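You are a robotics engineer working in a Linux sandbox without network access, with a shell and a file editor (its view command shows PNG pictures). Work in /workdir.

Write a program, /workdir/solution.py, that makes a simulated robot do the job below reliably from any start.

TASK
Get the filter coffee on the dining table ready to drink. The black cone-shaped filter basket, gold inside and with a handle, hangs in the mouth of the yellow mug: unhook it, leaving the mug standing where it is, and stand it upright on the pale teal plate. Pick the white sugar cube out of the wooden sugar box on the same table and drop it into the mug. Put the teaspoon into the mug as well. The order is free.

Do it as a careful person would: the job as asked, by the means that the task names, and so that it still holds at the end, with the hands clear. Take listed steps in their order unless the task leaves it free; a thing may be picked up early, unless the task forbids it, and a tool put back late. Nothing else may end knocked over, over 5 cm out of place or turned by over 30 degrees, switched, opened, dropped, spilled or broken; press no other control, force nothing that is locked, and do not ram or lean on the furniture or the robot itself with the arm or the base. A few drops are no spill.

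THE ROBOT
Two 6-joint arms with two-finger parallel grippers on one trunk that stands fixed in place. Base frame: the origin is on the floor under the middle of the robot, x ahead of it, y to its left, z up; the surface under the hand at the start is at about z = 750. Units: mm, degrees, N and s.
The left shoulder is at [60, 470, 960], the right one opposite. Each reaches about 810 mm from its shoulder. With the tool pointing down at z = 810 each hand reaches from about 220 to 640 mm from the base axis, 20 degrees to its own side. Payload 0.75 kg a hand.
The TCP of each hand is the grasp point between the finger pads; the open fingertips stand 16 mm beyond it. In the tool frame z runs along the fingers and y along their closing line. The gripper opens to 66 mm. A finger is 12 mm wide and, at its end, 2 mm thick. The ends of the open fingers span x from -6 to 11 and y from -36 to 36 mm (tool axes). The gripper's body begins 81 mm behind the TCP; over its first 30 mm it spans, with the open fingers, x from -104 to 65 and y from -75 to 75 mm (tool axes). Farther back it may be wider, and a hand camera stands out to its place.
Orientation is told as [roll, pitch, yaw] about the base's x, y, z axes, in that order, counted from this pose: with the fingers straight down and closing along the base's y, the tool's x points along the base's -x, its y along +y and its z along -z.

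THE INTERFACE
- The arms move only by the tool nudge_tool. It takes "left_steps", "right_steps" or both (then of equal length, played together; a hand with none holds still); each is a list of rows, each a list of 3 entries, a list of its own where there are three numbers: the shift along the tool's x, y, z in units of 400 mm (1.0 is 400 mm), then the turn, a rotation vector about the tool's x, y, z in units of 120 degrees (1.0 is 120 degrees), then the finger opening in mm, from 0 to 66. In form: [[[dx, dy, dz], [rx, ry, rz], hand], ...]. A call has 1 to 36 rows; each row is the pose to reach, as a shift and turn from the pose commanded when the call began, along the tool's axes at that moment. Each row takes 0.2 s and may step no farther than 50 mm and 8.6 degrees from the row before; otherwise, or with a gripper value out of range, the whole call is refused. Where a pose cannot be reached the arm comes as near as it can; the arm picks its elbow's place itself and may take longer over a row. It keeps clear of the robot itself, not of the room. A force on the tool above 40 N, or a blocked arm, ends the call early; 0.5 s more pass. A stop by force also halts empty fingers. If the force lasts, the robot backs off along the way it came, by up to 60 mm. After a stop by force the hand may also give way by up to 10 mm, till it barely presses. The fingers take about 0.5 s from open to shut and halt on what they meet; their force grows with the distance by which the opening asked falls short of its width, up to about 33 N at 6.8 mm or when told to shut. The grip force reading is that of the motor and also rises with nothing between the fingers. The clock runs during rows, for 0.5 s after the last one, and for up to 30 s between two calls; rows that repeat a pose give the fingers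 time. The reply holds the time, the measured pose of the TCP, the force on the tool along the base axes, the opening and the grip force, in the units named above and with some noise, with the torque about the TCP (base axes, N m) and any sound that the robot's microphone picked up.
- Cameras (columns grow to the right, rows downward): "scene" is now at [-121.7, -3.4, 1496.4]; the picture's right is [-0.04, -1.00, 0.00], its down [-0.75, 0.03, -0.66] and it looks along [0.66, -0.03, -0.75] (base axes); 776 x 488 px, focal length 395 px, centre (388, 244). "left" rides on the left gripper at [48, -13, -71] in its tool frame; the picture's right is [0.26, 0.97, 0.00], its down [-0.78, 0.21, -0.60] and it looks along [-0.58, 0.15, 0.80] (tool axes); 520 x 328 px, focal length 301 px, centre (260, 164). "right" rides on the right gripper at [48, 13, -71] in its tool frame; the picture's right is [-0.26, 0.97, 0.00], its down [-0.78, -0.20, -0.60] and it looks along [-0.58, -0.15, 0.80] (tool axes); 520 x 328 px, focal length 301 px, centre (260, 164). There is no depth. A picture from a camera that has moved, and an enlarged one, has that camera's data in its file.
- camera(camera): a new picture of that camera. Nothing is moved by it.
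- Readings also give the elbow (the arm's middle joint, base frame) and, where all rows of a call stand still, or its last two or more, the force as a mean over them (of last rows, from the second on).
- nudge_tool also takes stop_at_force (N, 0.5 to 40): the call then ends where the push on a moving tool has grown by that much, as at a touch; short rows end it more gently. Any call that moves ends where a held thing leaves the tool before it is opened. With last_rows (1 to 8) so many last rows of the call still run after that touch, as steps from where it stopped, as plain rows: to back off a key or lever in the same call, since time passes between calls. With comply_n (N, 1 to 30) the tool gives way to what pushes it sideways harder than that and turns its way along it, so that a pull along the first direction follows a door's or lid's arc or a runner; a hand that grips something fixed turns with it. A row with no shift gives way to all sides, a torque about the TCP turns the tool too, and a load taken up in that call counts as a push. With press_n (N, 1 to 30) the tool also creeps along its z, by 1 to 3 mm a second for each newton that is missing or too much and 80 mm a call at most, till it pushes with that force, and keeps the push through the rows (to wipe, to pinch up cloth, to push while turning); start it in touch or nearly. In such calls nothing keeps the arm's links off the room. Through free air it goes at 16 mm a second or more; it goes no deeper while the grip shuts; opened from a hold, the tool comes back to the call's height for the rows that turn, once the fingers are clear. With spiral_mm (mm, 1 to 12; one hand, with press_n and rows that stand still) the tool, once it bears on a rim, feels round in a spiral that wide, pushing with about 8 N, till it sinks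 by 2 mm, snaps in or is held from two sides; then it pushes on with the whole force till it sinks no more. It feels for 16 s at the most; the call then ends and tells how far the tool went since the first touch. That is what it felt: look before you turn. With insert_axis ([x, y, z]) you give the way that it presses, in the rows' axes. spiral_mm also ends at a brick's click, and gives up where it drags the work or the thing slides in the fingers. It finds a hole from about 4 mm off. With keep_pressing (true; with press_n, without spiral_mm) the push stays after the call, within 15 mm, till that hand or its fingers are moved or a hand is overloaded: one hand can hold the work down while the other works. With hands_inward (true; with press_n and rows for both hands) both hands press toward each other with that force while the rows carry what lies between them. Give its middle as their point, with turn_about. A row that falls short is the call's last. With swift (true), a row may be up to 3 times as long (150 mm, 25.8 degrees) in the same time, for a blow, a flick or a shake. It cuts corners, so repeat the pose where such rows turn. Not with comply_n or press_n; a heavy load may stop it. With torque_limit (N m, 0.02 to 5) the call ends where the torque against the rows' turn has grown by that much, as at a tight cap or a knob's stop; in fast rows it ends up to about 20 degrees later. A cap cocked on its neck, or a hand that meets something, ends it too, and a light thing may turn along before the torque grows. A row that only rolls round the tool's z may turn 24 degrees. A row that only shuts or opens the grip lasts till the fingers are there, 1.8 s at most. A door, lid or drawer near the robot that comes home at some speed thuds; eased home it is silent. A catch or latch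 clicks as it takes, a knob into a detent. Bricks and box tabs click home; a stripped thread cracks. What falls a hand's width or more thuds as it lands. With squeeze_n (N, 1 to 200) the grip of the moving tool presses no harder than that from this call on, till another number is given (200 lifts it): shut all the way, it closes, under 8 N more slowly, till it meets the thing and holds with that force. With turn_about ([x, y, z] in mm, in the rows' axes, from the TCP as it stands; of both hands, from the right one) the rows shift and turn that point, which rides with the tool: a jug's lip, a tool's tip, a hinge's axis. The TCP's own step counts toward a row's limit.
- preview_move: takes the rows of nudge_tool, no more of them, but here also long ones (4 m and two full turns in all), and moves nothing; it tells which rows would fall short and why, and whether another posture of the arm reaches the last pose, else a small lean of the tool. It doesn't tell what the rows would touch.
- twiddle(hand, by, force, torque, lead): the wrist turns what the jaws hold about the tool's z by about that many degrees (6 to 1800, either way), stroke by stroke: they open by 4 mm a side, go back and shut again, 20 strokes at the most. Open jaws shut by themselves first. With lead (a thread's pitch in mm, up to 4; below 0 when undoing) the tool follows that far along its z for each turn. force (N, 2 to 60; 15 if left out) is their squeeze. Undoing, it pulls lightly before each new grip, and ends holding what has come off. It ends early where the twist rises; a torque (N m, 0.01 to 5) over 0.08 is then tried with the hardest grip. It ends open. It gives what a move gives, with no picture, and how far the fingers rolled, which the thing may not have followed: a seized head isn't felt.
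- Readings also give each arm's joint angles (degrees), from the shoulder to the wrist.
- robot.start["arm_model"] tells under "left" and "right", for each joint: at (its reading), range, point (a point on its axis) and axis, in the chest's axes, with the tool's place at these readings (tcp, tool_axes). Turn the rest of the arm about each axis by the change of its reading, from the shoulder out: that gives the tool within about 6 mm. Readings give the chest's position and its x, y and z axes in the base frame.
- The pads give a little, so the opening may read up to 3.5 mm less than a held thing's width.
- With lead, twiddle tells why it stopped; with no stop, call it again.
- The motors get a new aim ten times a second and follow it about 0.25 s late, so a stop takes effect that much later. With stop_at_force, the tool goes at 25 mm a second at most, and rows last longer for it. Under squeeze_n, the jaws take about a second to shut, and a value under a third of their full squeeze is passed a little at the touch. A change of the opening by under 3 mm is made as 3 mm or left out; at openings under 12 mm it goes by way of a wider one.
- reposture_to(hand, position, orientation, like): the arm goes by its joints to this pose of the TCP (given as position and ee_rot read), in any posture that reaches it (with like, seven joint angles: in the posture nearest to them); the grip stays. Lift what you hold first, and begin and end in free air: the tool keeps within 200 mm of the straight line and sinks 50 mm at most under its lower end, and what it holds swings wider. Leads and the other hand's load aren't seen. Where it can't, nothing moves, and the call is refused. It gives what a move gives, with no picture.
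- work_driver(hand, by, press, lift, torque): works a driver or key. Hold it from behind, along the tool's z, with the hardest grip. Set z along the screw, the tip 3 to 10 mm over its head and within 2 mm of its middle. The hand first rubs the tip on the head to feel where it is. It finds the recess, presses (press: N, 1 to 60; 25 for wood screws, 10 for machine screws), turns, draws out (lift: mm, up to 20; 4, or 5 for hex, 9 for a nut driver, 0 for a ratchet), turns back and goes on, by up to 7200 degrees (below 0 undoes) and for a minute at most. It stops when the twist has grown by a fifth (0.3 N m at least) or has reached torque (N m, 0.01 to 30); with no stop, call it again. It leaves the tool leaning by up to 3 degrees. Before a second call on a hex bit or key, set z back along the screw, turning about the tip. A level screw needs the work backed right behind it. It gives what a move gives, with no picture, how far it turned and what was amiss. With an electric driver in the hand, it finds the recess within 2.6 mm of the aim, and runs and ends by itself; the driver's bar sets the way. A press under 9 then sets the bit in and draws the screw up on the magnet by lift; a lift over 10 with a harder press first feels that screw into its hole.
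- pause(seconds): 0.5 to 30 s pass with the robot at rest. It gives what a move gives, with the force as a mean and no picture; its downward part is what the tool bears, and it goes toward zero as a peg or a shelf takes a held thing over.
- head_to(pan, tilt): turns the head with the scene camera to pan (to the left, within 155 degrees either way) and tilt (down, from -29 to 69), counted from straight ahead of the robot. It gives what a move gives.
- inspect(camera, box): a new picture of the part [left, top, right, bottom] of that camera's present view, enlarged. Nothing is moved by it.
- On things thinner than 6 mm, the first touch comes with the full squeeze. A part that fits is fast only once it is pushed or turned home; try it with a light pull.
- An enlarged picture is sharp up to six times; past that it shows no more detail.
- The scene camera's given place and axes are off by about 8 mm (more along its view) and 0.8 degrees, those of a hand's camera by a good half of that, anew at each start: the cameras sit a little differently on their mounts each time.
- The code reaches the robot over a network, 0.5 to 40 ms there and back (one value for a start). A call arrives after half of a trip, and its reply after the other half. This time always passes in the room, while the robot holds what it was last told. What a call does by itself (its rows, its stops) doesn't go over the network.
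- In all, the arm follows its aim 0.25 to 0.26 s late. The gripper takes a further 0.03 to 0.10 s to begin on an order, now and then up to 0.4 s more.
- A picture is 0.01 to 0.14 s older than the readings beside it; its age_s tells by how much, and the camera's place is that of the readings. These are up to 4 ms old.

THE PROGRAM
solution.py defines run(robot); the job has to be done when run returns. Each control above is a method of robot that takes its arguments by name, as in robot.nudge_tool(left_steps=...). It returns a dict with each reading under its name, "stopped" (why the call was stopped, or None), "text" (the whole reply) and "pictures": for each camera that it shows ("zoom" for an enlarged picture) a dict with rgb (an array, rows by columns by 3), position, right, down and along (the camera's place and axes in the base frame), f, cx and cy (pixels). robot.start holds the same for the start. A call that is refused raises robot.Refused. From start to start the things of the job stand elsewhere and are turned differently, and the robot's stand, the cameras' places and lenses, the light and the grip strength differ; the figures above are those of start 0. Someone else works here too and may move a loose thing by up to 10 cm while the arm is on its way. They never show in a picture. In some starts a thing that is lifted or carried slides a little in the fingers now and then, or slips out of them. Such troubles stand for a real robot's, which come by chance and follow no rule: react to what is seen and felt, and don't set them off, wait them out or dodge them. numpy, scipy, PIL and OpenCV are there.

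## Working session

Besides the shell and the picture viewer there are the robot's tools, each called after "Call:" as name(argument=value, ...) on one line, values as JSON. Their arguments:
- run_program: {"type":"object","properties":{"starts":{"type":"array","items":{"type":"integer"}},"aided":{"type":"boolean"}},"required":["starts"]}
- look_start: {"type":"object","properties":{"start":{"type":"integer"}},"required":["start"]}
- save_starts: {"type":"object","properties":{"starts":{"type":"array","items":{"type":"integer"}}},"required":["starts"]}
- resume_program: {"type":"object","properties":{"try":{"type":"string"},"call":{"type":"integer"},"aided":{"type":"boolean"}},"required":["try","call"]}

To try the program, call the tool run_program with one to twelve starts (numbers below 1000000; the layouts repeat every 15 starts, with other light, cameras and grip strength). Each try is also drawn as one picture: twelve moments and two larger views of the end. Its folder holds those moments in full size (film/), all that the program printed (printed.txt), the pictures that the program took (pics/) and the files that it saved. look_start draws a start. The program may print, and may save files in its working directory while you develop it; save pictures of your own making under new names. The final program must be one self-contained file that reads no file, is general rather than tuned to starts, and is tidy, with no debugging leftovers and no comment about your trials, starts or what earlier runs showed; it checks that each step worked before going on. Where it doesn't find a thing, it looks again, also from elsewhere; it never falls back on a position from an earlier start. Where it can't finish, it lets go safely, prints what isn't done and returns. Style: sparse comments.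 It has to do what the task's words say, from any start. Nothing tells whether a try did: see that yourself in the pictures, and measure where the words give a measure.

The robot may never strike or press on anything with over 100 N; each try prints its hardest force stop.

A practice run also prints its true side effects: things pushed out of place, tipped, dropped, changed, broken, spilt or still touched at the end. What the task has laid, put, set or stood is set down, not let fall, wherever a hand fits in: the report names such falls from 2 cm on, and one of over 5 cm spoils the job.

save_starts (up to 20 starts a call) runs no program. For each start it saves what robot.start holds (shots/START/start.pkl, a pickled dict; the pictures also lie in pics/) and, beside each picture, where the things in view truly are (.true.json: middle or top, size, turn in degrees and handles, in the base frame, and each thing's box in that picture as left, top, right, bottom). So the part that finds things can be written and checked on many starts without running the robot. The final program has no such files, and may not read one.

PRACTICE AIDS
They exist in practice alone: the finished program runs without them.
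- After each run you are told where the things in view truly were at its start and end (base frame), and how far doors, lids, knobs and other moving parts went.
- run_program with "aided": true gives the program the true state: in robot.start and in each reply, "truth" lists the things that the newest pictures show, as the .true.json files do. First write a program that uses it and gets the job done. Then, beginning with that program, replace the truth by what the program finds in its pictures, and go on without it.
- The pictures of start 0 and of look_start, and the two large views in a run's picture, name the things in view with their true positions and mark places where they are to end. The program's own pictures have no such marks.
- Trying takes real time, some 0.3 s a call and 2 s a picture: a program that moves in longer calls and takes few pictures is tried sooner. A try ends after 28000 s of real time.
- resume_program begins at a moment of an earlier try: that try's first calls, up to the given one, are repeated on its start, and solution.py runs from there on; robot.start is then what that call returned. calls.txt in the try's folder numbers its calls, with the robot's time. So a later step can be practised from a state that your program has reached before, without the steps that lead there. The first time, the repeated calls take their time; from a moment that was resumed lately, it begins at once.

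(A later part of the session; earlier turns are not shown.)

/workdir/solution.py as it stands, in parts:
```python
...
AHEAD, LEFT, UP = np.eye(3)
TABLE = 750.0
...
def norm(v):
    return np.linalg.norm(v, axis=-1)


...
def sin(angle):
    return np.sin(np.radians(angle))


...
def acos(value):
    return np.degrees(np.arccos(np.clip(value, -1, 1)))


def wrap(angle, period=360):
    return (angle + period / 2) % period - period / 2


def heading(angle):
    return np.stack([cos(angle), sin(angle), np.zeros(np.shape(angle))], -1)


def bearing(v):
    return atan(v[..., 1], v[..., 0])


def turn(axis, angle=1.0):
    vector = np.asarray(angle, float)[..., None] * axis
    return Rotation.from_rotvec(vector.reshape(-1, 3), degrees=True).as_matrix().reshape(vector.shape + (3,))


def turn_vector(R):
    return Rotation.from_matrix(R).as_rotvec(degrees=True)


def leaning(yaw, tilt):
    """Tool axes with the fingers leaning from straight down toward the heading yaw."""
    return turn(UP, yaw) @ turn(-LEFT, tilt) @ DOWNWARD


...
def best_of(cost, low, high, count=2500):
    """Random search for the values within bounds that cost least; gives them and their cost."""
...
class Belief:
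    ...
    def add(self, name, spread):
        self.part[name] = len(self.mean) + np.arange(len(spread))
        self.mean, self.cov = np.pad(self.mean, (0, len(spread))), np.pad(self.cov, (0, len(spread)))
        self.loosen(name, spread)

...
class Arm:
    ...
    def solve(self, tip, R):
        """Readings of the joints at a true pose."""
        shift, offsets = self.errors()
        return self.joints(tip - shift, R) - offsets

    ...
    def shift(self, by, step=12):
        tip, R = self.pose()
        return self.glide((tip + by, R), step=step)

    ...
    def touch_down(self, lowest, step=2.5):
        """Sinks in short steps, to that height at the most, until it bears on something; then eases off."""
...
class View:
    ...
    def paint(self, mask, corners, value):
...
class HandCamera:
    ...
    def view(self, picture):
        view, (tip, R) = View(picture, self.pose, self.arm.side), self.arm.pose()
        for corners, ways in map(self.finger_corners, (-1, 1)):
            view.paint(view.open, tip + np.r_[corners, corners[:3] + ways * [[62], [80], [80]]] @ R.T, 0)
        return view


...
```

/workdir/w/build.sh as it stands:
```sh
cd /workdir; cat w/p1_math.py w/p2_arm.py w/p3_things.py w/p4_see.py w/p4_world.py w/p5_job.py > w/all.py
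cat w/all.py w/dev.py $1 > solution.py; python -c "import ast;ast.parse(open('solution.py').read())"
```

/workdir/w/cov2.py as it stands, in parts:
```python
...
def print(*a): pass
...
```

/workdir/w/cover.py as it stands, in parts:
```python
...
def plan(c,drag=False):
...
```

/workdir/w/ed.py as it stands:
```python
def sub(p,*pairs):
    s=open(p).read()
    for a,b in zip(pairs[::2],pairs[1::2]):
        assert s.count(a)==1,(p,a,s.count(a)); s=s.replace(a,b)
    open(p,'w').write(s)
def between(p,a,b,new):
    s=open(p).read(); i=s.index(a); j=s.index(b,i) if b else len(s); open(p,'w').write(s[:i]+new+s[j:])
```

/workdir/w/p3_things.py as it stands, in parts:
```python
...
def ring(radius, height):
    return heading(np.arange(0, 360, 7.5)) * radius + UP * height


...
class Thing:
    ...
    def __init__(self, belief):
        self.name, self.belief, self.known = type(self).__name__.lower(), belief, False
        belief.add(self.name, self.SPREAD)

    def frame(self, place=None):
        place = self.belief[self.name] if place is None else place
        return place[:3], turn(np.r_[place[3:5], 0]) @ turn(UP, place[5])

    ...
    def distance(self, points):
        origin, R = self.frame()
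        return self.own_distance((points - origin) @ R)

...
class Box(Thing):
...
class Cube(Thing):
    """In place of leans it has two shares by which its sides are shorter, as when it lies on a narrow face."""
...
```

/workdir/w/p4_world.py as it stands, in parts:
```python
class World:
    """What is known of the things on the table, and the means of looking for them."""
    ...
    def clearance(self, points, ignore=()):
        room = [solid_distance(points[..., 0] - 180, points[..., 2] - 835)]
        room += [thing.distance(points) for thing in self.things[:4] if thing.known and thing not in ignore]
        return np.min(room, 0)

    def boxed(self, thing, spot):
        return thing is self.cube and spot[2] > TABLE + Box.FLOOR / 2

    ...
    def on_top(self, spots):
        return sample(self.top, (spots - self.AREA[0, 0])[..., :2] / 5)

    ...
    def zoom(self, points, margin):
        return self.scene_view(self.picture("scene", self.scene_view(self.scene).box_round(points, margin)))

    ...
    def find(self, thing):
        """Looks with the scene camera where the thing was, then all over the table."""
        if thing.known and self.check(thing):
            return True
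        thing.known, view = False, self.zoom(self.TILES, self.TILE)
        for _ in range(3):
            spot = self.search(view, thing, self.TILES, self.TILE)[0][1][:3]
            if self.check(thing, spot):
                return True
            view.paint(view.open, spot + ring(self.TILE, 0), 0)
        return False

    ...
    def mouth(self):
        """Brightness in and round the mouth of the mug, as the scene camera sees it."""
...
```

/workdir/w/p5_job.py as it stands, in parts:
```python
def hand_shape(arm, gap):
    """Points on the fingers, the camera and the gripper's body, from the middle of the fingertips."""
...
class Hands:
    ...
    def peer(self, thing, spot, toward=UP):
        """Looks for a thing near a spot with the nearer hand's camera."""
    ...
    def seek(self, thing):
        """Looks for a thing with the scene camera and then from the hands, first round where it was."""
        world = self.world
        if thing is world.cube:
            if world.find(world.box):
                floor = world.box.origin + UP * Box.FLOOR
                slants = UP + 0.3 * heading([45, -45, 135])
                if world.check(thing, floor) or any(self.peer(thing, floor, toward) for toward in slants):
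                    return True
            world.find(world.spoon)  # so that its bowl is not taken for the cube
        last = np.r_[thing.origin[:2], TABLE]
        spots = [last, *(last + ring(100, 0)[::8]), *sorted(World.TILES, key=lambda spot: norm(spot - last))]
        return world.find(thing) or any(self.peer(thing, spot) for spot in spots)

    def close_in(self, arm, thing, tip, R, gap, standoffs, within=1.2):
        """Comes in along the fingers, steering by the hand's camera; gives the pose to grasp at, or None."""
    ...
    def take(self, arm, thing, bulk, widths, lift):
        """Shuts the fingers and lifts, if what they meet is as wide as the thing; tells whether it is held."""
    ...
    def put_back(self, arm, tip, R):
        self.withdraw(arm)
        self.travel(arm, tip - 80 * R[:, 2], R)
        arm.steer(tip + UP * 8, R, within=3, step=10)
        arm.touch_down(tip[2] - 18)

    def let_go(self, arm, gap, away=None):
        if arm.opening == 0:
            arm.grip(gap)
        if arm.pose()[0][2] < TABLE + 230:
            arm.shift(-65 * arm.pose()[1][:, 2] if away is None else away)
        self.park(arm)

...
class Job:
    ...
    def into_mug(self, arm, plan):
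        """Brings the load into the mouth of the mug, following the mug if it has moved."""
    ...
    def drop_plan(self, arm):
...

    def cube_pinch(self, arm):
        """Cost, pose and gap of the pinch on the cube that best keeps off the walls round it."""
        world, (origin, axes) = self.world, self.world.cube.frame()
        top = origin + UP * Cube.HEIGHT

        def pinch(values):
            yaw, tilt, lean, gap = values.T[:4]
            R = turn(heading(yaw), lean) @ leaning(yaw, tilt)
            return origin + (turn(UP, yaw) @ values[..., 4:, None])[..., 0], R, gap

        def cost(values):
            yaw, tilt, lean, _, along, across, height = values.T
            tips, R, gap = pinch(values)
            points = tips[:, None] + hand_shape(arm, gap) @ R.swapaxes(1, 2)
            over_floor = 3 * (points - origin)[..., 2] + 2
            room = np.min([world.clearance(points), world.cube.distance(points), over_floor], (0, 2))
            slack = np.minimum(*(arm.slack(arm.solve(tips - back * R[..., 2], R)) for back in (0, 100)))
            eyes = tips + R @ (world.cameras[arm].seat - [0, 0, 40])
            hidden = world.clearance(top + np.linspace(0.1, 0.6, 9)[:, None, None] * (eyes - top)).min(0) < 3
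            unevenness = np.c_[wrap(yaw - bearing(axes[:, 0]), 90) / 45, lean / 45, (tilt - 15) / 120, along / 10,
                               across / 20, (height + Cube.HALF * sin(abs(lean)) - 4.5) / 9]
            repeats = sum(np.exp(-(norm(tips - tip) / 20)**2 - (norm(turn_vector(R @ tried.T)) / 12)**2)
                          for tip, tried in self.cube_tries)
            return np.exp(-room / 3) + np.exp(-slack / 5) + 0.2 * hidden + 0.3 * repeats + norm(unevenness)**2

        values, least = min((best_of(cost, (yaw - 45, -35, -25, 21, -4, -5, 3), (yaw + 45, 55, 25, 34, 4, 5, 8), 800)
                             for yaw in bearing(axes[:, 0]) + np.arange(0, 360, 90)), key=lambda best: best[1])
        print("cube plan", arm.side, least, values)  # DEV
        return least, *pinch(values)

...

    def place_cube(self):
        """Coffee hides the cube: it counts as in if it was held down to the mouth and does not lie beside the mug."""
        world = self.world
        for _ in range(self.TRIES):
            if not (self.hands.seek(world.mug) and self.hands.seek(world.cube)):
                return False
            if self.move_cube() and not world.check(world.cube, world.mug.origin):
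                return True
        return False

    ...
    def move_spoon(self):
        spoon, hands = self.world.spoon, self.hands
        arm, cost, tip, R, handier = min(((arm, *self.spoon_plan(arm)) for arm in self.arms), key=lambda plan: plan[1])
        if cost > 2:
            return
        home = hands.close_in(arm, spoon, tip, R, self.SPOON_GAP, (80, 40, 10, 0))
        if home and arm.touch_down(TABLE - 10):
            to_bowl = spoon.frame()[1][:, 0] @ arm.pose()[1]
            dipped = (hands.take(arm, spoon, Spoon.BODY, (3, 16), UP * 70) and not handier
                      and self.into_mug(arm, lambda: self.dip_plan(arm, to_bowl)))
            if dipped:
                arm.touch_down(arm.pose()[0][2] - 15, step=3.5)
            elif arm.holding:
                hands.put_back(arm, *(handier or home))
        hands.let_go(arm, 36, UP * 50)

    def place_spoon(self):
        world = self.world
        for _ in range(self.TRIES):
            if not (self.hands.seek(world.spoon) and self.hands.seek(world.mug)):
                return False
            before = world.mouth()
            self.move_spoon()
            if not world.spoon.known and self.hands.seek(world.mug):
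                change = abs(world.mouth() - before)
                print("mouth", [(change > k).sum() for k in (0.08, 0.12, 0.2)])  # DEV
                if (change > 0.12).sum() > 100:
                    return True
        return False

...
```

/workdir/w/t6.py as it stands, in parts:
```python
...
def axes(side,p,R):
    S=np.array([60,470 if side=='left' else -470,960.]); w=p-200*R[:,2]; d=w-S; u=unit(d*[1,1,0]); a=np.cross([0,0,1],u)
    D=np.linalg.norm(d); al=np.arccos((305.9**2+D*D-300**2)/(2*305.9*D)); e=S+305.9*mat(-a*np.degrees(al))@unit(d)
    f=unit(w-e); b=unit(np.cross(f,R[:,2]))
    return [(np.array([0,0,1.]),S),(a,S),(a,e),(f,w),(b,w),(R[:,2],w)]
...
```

```bash
cd /workdir; cat > /tmp/e.py <<'E'
import sys; sys.path.insert(0,'w')
from ed import *
between('w/p5_job.py','    def cube_pinch(','    def place_cube(','''    def awkwardness(self, arm, tips, R):
        """Cost of poses at the cube for being hard to reach, for hiding it from the camera and for having failed."""
        world, top = self.world, self.world.cube.origin + UP * Cube.HEIGHT
        slack = np.minimum(*(arm.slack(arm.solve(tips - back * R[..., 2], R)) for back in (0, 100)))
        eyes = tips + R @ (world.cameras[arm].seat - [0, 0, 40])
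        hidden = world.clearance(top + np.linspace(0.1, 0.6, 9)[:, None, None] * (eyes - top)).min(0) < 3
        repeats = sum(np.exp(-(norm(tips - tip) / 20)**2 - (norm(turn_vector(R @ tried.T)) / 12)**2)
                      for tip, tried in self.cube_tries)
        return np.exp(-slack / 5) + 0.2 * hidden + 0.3 * repeats

    def cube_pinch(self, arm):
        """Cost, pose and gap of the pinch on the cube that best keeps off the walls round it."""
        world, (origin, axes) = self.world, self.world.cube.frame()

        def pinch(values):
            yaw, tilt, lean, gap = values.T[:4]
            R = turn(heading(yaw), lean) @ leaning(yaw, tilt)
            return origin + (turn(UP, yaw) @ values[..., 4:, None])[..., 0], R, gap

        def cost(values):
            yaw, tilt, lean, _, along, across, height = values.T
            tips, R, gap = pinch(values)
            points, shut = (tips[:, None] + hand_shape(arm, width) @ R.swapaxes(1, 2) for width in (gap, 0))
            over_floor = 3 * (points - origin)[..., 2] + 2
            room = np.min([world.clearance(points), world.box.distance(shut), world.cube.distance(points), over_floor],
                          (0, 2))
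            unevenness = np.c_[wrap(yaw - bearing(axes[:, 0]), 90) / 45, lean / 45, (tilt - 15) / 120, along / 10,
                               across / 20, (height + Cube.HALF * sin(abs(lean)) - 4.5) / 9]
            return np.exp(-room / 3) + self.awkwardness(arm, tips, R) + norm(unevenness)**2

        values, least = min((best_of(cost, (yaw - 45, -35, -25, 21, -4, -5, 3), (yaw + 45, 55, 25, 34, 4, 5, 8), 800)
                             for yaw in bearing(axes[:, 0]) + np.arange(0, 360, 90)), key=lambda best: best[1])
        print("cube plan", arm.side, least, values)  # DEV
        return least, *pinch(values)

    def cube_rake(self, arm, pull):
        """Cost, pose and gap with one fingertip just over the cube and room to pull it that way."""
        world, origin = self.world, self.world.cube.origin

        def pose(values):
            yaw, tilt, lean, spread = values.T[:4]
            R = turn(heading(yaw), lean) @ leaning(yaw, tilt)
            lowest = np.stack([np.clip(-20 * R[..., 2, 0], -4.5, 4.5), spread / 2, 0 * spread], -1)
            return origin + values[..., 4:] - (R @ lowest[..., None])[..., 0], R, abs(spread) + 1

        def cost(values):
            tips, R, gap = pose(values)
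            points = tips[:, None] + hand_shape(arm, gap) @ R.swapaxes(1, 2) - UP * 4
            room = np.min([world.clearance(points + share * pull) for share in (0, 0.3, 0.6, 1)]
                          + [(points - origin)[..., 2] + 2], (0, 2))
            unevenness = values[:, [1, 2, 4, 5]] / [200, 90, 8, 8]
            return np.exp(-room / 3) + self.awkwardness(arm, tips, R) + norm(unevenness)**2

        height = Cube.HEIGHT + 4
        values, least = min((best_of(cost, (yaw - 90, -55, -25, -65, -5, -5, height), (yaw + 90, 55, 25, 65, 5, 5, height))
                             for yaw in (0, 180)), key=lambda best: best[1])
        print("rake plan", arm.side, least, values, pull)  # DEV
        return least, *pose(values)

    def free_cube(self, arm, pinch_cost):
        """Draws the cube away from the walls of the box, if that is easier than the pinch; tells whether it tried."""
        world, cube, (origin, axes) = self.world, self.world.cube, self.world.box.frame()
        place = ((cube.origin - origin) @ axes)[:2]
        pull = axes[:, :2] @ (place.clip(35 - Box.INNER, Box.INNER - 35) - place)
        if not world.boxed(cube, cube.origin) or norm(pull) < 8:
            return False
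        cost, tip, R, gap = self.cube_rake(arm, pull)
        if cost > min(pinch_cost, 2):
            return False
        self.cube_tries.append((tip, R))
        if self.hands.close_in(arm, cube, tip, R, gap, (95, 55, 22, 0)) and arm.touch_down(tip[2] - 18):
            arm.shift(pull - 3 * UP, step=4)
            arm.shift(8 * UP)
        self.hands.let_go(arm, gap)
        return True

    def move_cube(self):
        cube, plans = self.world.cube, []
        for arm in self.arms:
            cost, tip, R, gap = self.cube_pinch(arm)
            plans.append((max(cost, self.drop_plan(arm)[0]), arm, tip, R, gap))
        cost, arm, tip, R, gap = min(plans, key=lambda plan: plan[0])
        if cost > 0.8 and self.free_cube(arm, cost) or cost > 3.5:
            return False
        self.cube_tries.append((tip, R))
        home = self.hands.close_in(arm, cube, tip, R, gap, (95, 55, 22, 0))
        dropped = (home and self.hands.take(arm, cube, Cube.BODY, (8, 18), -70 * R[:, 2])
                   and self.into_mug(arm, lambda: self.drop_plan(arm)))
        if arm.holding and not dropped:
            self.hands.put_back(arm, *home)
        if not cube.known:
            self.world.belief[cube.name] = [*arm.pose()[0][:2], TABLE, 0, 0, 0]
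        self.hands.let_go(arm, 30 if dropped else gap)
        return dropped

''')
sub('w/p5_job.py','''        spots = [last, *(last + ring(100, 0)[::8]), *sorted(World.TILES, key=lambda spot: norm(spot - last))]
        return world.find(thing) or any(self.peer(thing, spot) for spot in spots)
''','''        if world.find(thing):
            return True
        tiles = sorted(World.TILES, key=lambda spot: norm(spot - last))
        spots = np.array([last, *thing.hints, *(last + ring(100, 0)[::8]), *tiles])
        near_table = world.on_top(spots[:, None] + ring(60, 0)).any(1)
        return any(self.peer(thing, spot) for spot in spots[near_table])
''','''        if cost > 2:
            return
''','''        if cost > 2:
            return False
        dipped = False
''','''        hands.let_go(arm, 36, UP * 50)
''','''        hands.let_go(arm, 36, UP * 50)
        return dipped
''','''            self.move_spoon()
            if not world.spoon.known and self.hands.seek(world.mug):
                change = abs(world.mouth() - before)
                print("mouth", [(change > k).sum() for k in (0.08, 0.12, 0.2)])  # DEV
                if (change > 0.12).sum() > 100:
                    return True
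''','''            dipped = self.move_spoon()
            if not world.spoon.known and self.hands.seek(world.mug):
                change = abs(world.mouth() - before)
                print("mouth", [(change > k).sum() for k in (0.08, 0.12, 0.2)])  # DEV
                if (change > 0.12).sum() > 100 and (dipped or not world.find(world.spoon)):
                    return True
''','''            dipped = self.move_spoon()
''','''            dipped = self.move_spoon()
            if dipped:
                world.robot.pause(seconds=15)  # for spoon and cube to come to rest
''')
sub('w/p4_world.py','''        thing.known, view = False, self.zoom(self.TILES, self.TILE)
''','''        thing.known, thing.hints, view = False, [], self.zoom(self.TILES, self.TILE)
''','''            view.paint(view.open, spot + ring(self.TILE, 0), 0)
''','''            thing.hints.append(spot)
            view.paint(view.open, spot + ring(self.TILE, 0), 0)
''')
sub('w/p3_things.py','''        belief.add(self.name, self.SPREAD)
''','''        self.hints = []  # spots that looked somewhat like it when it was not found
        belief.add(self.name, self.SPREAD)
''')
E
python /tmp/e.py; sh w/build.sh; cp w/last_good.py solution.py
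cat > w/cov5.py <<'E'
import sys
exec(open('w/cov2.py').read().split("if __name__")[0])
rng=np.random.default_rng(1); t0=time.time()
for mx,my in eval(sys.argv[1]):
    j,w,m=world(rng); m=np.array([mx,my,750.]); pl=m+[-150,240,0]
    for t,p in((w.mug,m),(w.box,m+[92,170,0]),(w.plate,pl),(w.basket,pl+UP*6)): w.belief[t.name]=[*p,0,0,0]
    builtins.print('mug',mx,my); a=j.arms[0]
    for dx in(-71,-50,0,45,62,71):
        row=''
        for dy in(-40,-30,0,30,40):
            c=w.box.origin+[dx,dy,6]; w.belief['cube']=[*c,0,0,1]; w.cube.known=True
            cost=j.cube_pinch(a)[0]; row+=' | %5.2f'%min(cost,99)
            p=np.array([dx,dy]); pull=np.r_[p.clip(35-Box.INNER,Box.INNER-35)-p,0]
            if cost>.8 and norm(pull)>8:
                c2,tip,R,gap=j.cube_rake(a,pull); row+=' R%.2f t%2.0f g%2.0f'%(min(9,c2),acos(-R[2,2]),gap)
            else: row+=' '*14
        builtins.print('%4d'%dx,row)
builtins.print(time.time()-t0)
E
(python w/cov5.py '((513,-30),(463,-80))' > /tmp/c1 2>&1 &  python w/cov5.py '((563,-30),(563,20))' > /tmp/c2 2>&1; wait); cat /tmp/c1 /tmp/c2
```

```text
mug 513 -30
 -71  |  2.24 R0.46 t35 g66 |  1.32 R0.05 t15 g66 |  1.06 R0.10 t21 g65 |  2.53 R0.23 t 7 g63 |  7.01 R0.47 t12 g65
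 -50  |  0.70               |  0.66               |  0.11               |  0.91 R0.01 t11 g66 |  1.63 R0.05 t12 g63
   0  |  0.42               |  0.28               |  0.16               |  0.51               |  0.93 R0.06 t18 g63
  45  |  0.94 R0.14 t40 g66 |  0.70               |  0.21               |  1.04 R0.04 t27 g66 |  2.44 R0.07 t29 g62
  62  |  1.42 R0.39 t39 g 1 |  0.94 R0.13 t38 g 2 |  0.27               |  1.21 R0.07 t29 g64 |  5.57 R0.09 t31 g65
  71  |  2.10 R0.56 t44 g64 |  1.03 R0.24 t41 g15 |  0.28               |  1.35 R0.34 t38 g66 |  6.00 R0.38 t45 g66
mug 463 -80
 -71  |  1.97 R0.46 t43 g65 |  1.01 R0.05 t 6 g65 |  0.84 R0.07 t 9 g66 |  2.26 R0.15 t 8 g62 |  6.33 R0.44 t18 g65
 -50  |  0.55               |  0.45               |  0.07               |  0.64               |  1.41 R0.05 t12 g66
   0  |  0.27               |  0.14               |  0.11               |  0.33               |  0.83 R0.05 t16 g65
  45  |  0.67               |  0.47               |  0.19               |  0.95 R0.03 t25 g66 |  1.76 R0.06 t26 g64
  62  |  0.99 R0.26 t37 g 4 |  0.87 R0.10 t36 g 1 |  0.23               |  1.15 R0.06 t28 g63 |  2.93 R0.07 t30 g64
  71  |  1.93 R0.58 t36 g 2 |  0.92 R0.20 t36 g14 |  0.24               |  1.40 R0.34 t38 g66 |  3.18 R0.38 t42 g65
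144.69494605064392
mug 563 -30
 -71  |  5.17 R0.47 t30 g63 |  3.90 R0.08 t18 g63 |  2.97 R0.11 t11 g66 |  7.02 R0.48 t 9 g65 |  6.43 R0.49 t13 g66
 -50  |  1.95 R0.37 t31 g66 |  1.03 R0.06 t29 g66 |  0.46               |  1.80 R0.03 t16 g66 |  3.38 R0.07 t17 g66
   0  |  1.08 R0.28 t38 g 1 |  0.78               |  0.40               |  1.65 R0.04 t28 g66 |  3.43 R0.08 t29 g66
  45  |  2.48 R0.76 t45 g 1 |  1.19 R0.37 t45 g 2 |  0.71               |  3.86 R0.09 t38 g66 |  6.67 R0.21 t38 g66
  62  |  3.98 R3.12 t52 g66 |  2.49 R1.38 t48 g 6 |  1.23 R0.39 t47 g 4 |  6.78 R0.30 t45 g64 |  7.75 R0.35 t44 g66
  71  | 14.59 R7.19 t52 g 6 |  5.26 R4.29 t53 g66 |  2.82 R0.79 t48 g 3 |  6.94 R0.56 t45 g61 |  7.87 R0.67 t43 g63
mug 563 20
 -71  |  3.06 R0.45 t19 g66 |  2.30 R0.05 t16 g66 |  1.73 R0.09 t 8 g66 |  3.73 R0.33 t 5 g57 |  6.37 R0.44 t11 g66
 -50  |  1.29 R0.24 t25 g 2 |  0.99 R0.05 t22 g66 |  0.17               |  1.04 R0.02 t13 g66 |  2.16 R0.06 t13 g66
   0  |  0.73               |  0.56               |  0.19               |  0.81 R0.03 t25 g66 |  1.36 R0.07 t25 g64
  45  |  1.73 R0.29 t41 g66 |  0.97 R0.15 t40 g 2 |  0.22               |  1.20 R0.05 t35 g66 |  6.16 R0.10 t39 g64
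  62  |  2.38 R0.55 t44 g 1 |  1.13 R0.28 t43 g 2 |  0.30               |  1.85 R0.11 t39 g66 |  7.01 R0.19 t37 g66
  71  |  2.39 R0.76 t47 g66 |  1.19 R0.53 t46 g 6 |  0.34               |  2.69 R0.39 t43 g62 |  7.27 R0.39 t46 g60
168.99820113182068
```

```bash
cd /workdir; ls; ls w; cat w/build.sh; cat w/final.sh; wc -l w/p*.py; cat w/hack_cube.py
```

```text
pics
runs
shots
solution.py
start0
w
a.png
all.py
b.png
base.py
build.sh
clean_v7.py
cov2.py
cov3.py
cov4.py
cov5.py
cover.py
dev.py
e1.py
e2.py
e3.py
e4.py
ed.py
errs.pkl
fake.py
final.sh
fing.py
fing2.py
fing3.py
fitbox.py
fz.py
hack_cube.py
hack_look.py
hack_slip.py
hack_watch.py
hd.py
hd2.py
hd3.py
lag.py
last_good.py
logs.py
m0.png
m1.png
m2.png
m3.png
mont.py
moved.py
near.py
old
p1_math.py
p2_arm.py
p3_things.py
p4_see.py
p4_stub.py
p4_world.py
p5_job.py
poses.pkl
replay.py
replay2.py
rows.pkl
shape.py
stat.py
t1.py
t10.py
t11.py
t12.py
t13.py
t14.py
t15.py
t16.py
t17.py
t18.py
t1b.py
t2.py
t3.py
t4.py
t5.py
t6.py
t7.py
t8.py
t9.py
vis.py
cd /workdir; cat w/p1_math.py w/p2_arm.py w/p3_things.py w/p4_see.py w/p4_world.py w/p5_job.py > w/all.py
cat w/all.py w/dev.py $1 > solution.py; python -c "import ast;ast.parse(open('solution.py').read())"
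cd /workdir; cat w/p1_math.py w/p2_arm.py w/p3_things.py w/p4_see.py w/p4_world.py w/p5_job.py | grep -v '# DEV$' > solution.py
python -c "import ast;ast.parse(open('solution.py').read())"; awk 'length>120{print FILENAME":"FNR": "$0}' solution.py; wc -l solution.py
  138 w/p1_math.py
  153 w/p2_arm.py
  188 w/p3_things.py
  171 w/p4_see.py
   38 w/p4_stub.py
  166 w/p4_world.py
  513 w/p5_job.py
 1367 total

# practice only: the first cube grasp ends with the cube left somewhere else, to try the recovery
_into=Job.into_mug; _done=[]
def into_mug(self,arm,plan):
    if _done or abs(arm.gap-14.8)>2: return _into(self,arm,plan)
    _done.append(1); w=self.world; rng=np.random.default_rng(int(abs(w.robot.start['left_position'][0])*10)); k=MODE(rng)
    o,A=w.box.frame(); self.hands.withdraw(arm); R=arm.pose()[1]
    if k=='box': spot=o+A@([rng.uniform(0,62),rng.uniform(-30,30),0] if abs(w.mug.origin[1]-20)<9 and w.mug.origin[0]>540 else [rng.uniform(-75,-20),rng.uniform(-25,35),0])
    else: spot=(w.mug.origin+o)/2+[rng.uniform(-110,-60),rng.uniform(-60,-20),0]
    R=leaning(bearing(spot-arm.shoulder),45)@turn(UP,rng.uniform(-20,20))
    self.hands.travel(arm,spot+UP*((75 if spot[0]>o[0] else 105) if k=='box' else 130),R)
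    if k!='box': arm.shift(-UP*60)
    print('! hack',k,spot); arm.grip(30); arm.opening=0.; arm.grip(0); return False
Job.into_mug=into_mug
MODE=lambda rng:'box'
Job.place_spoon=lambda self:True
```

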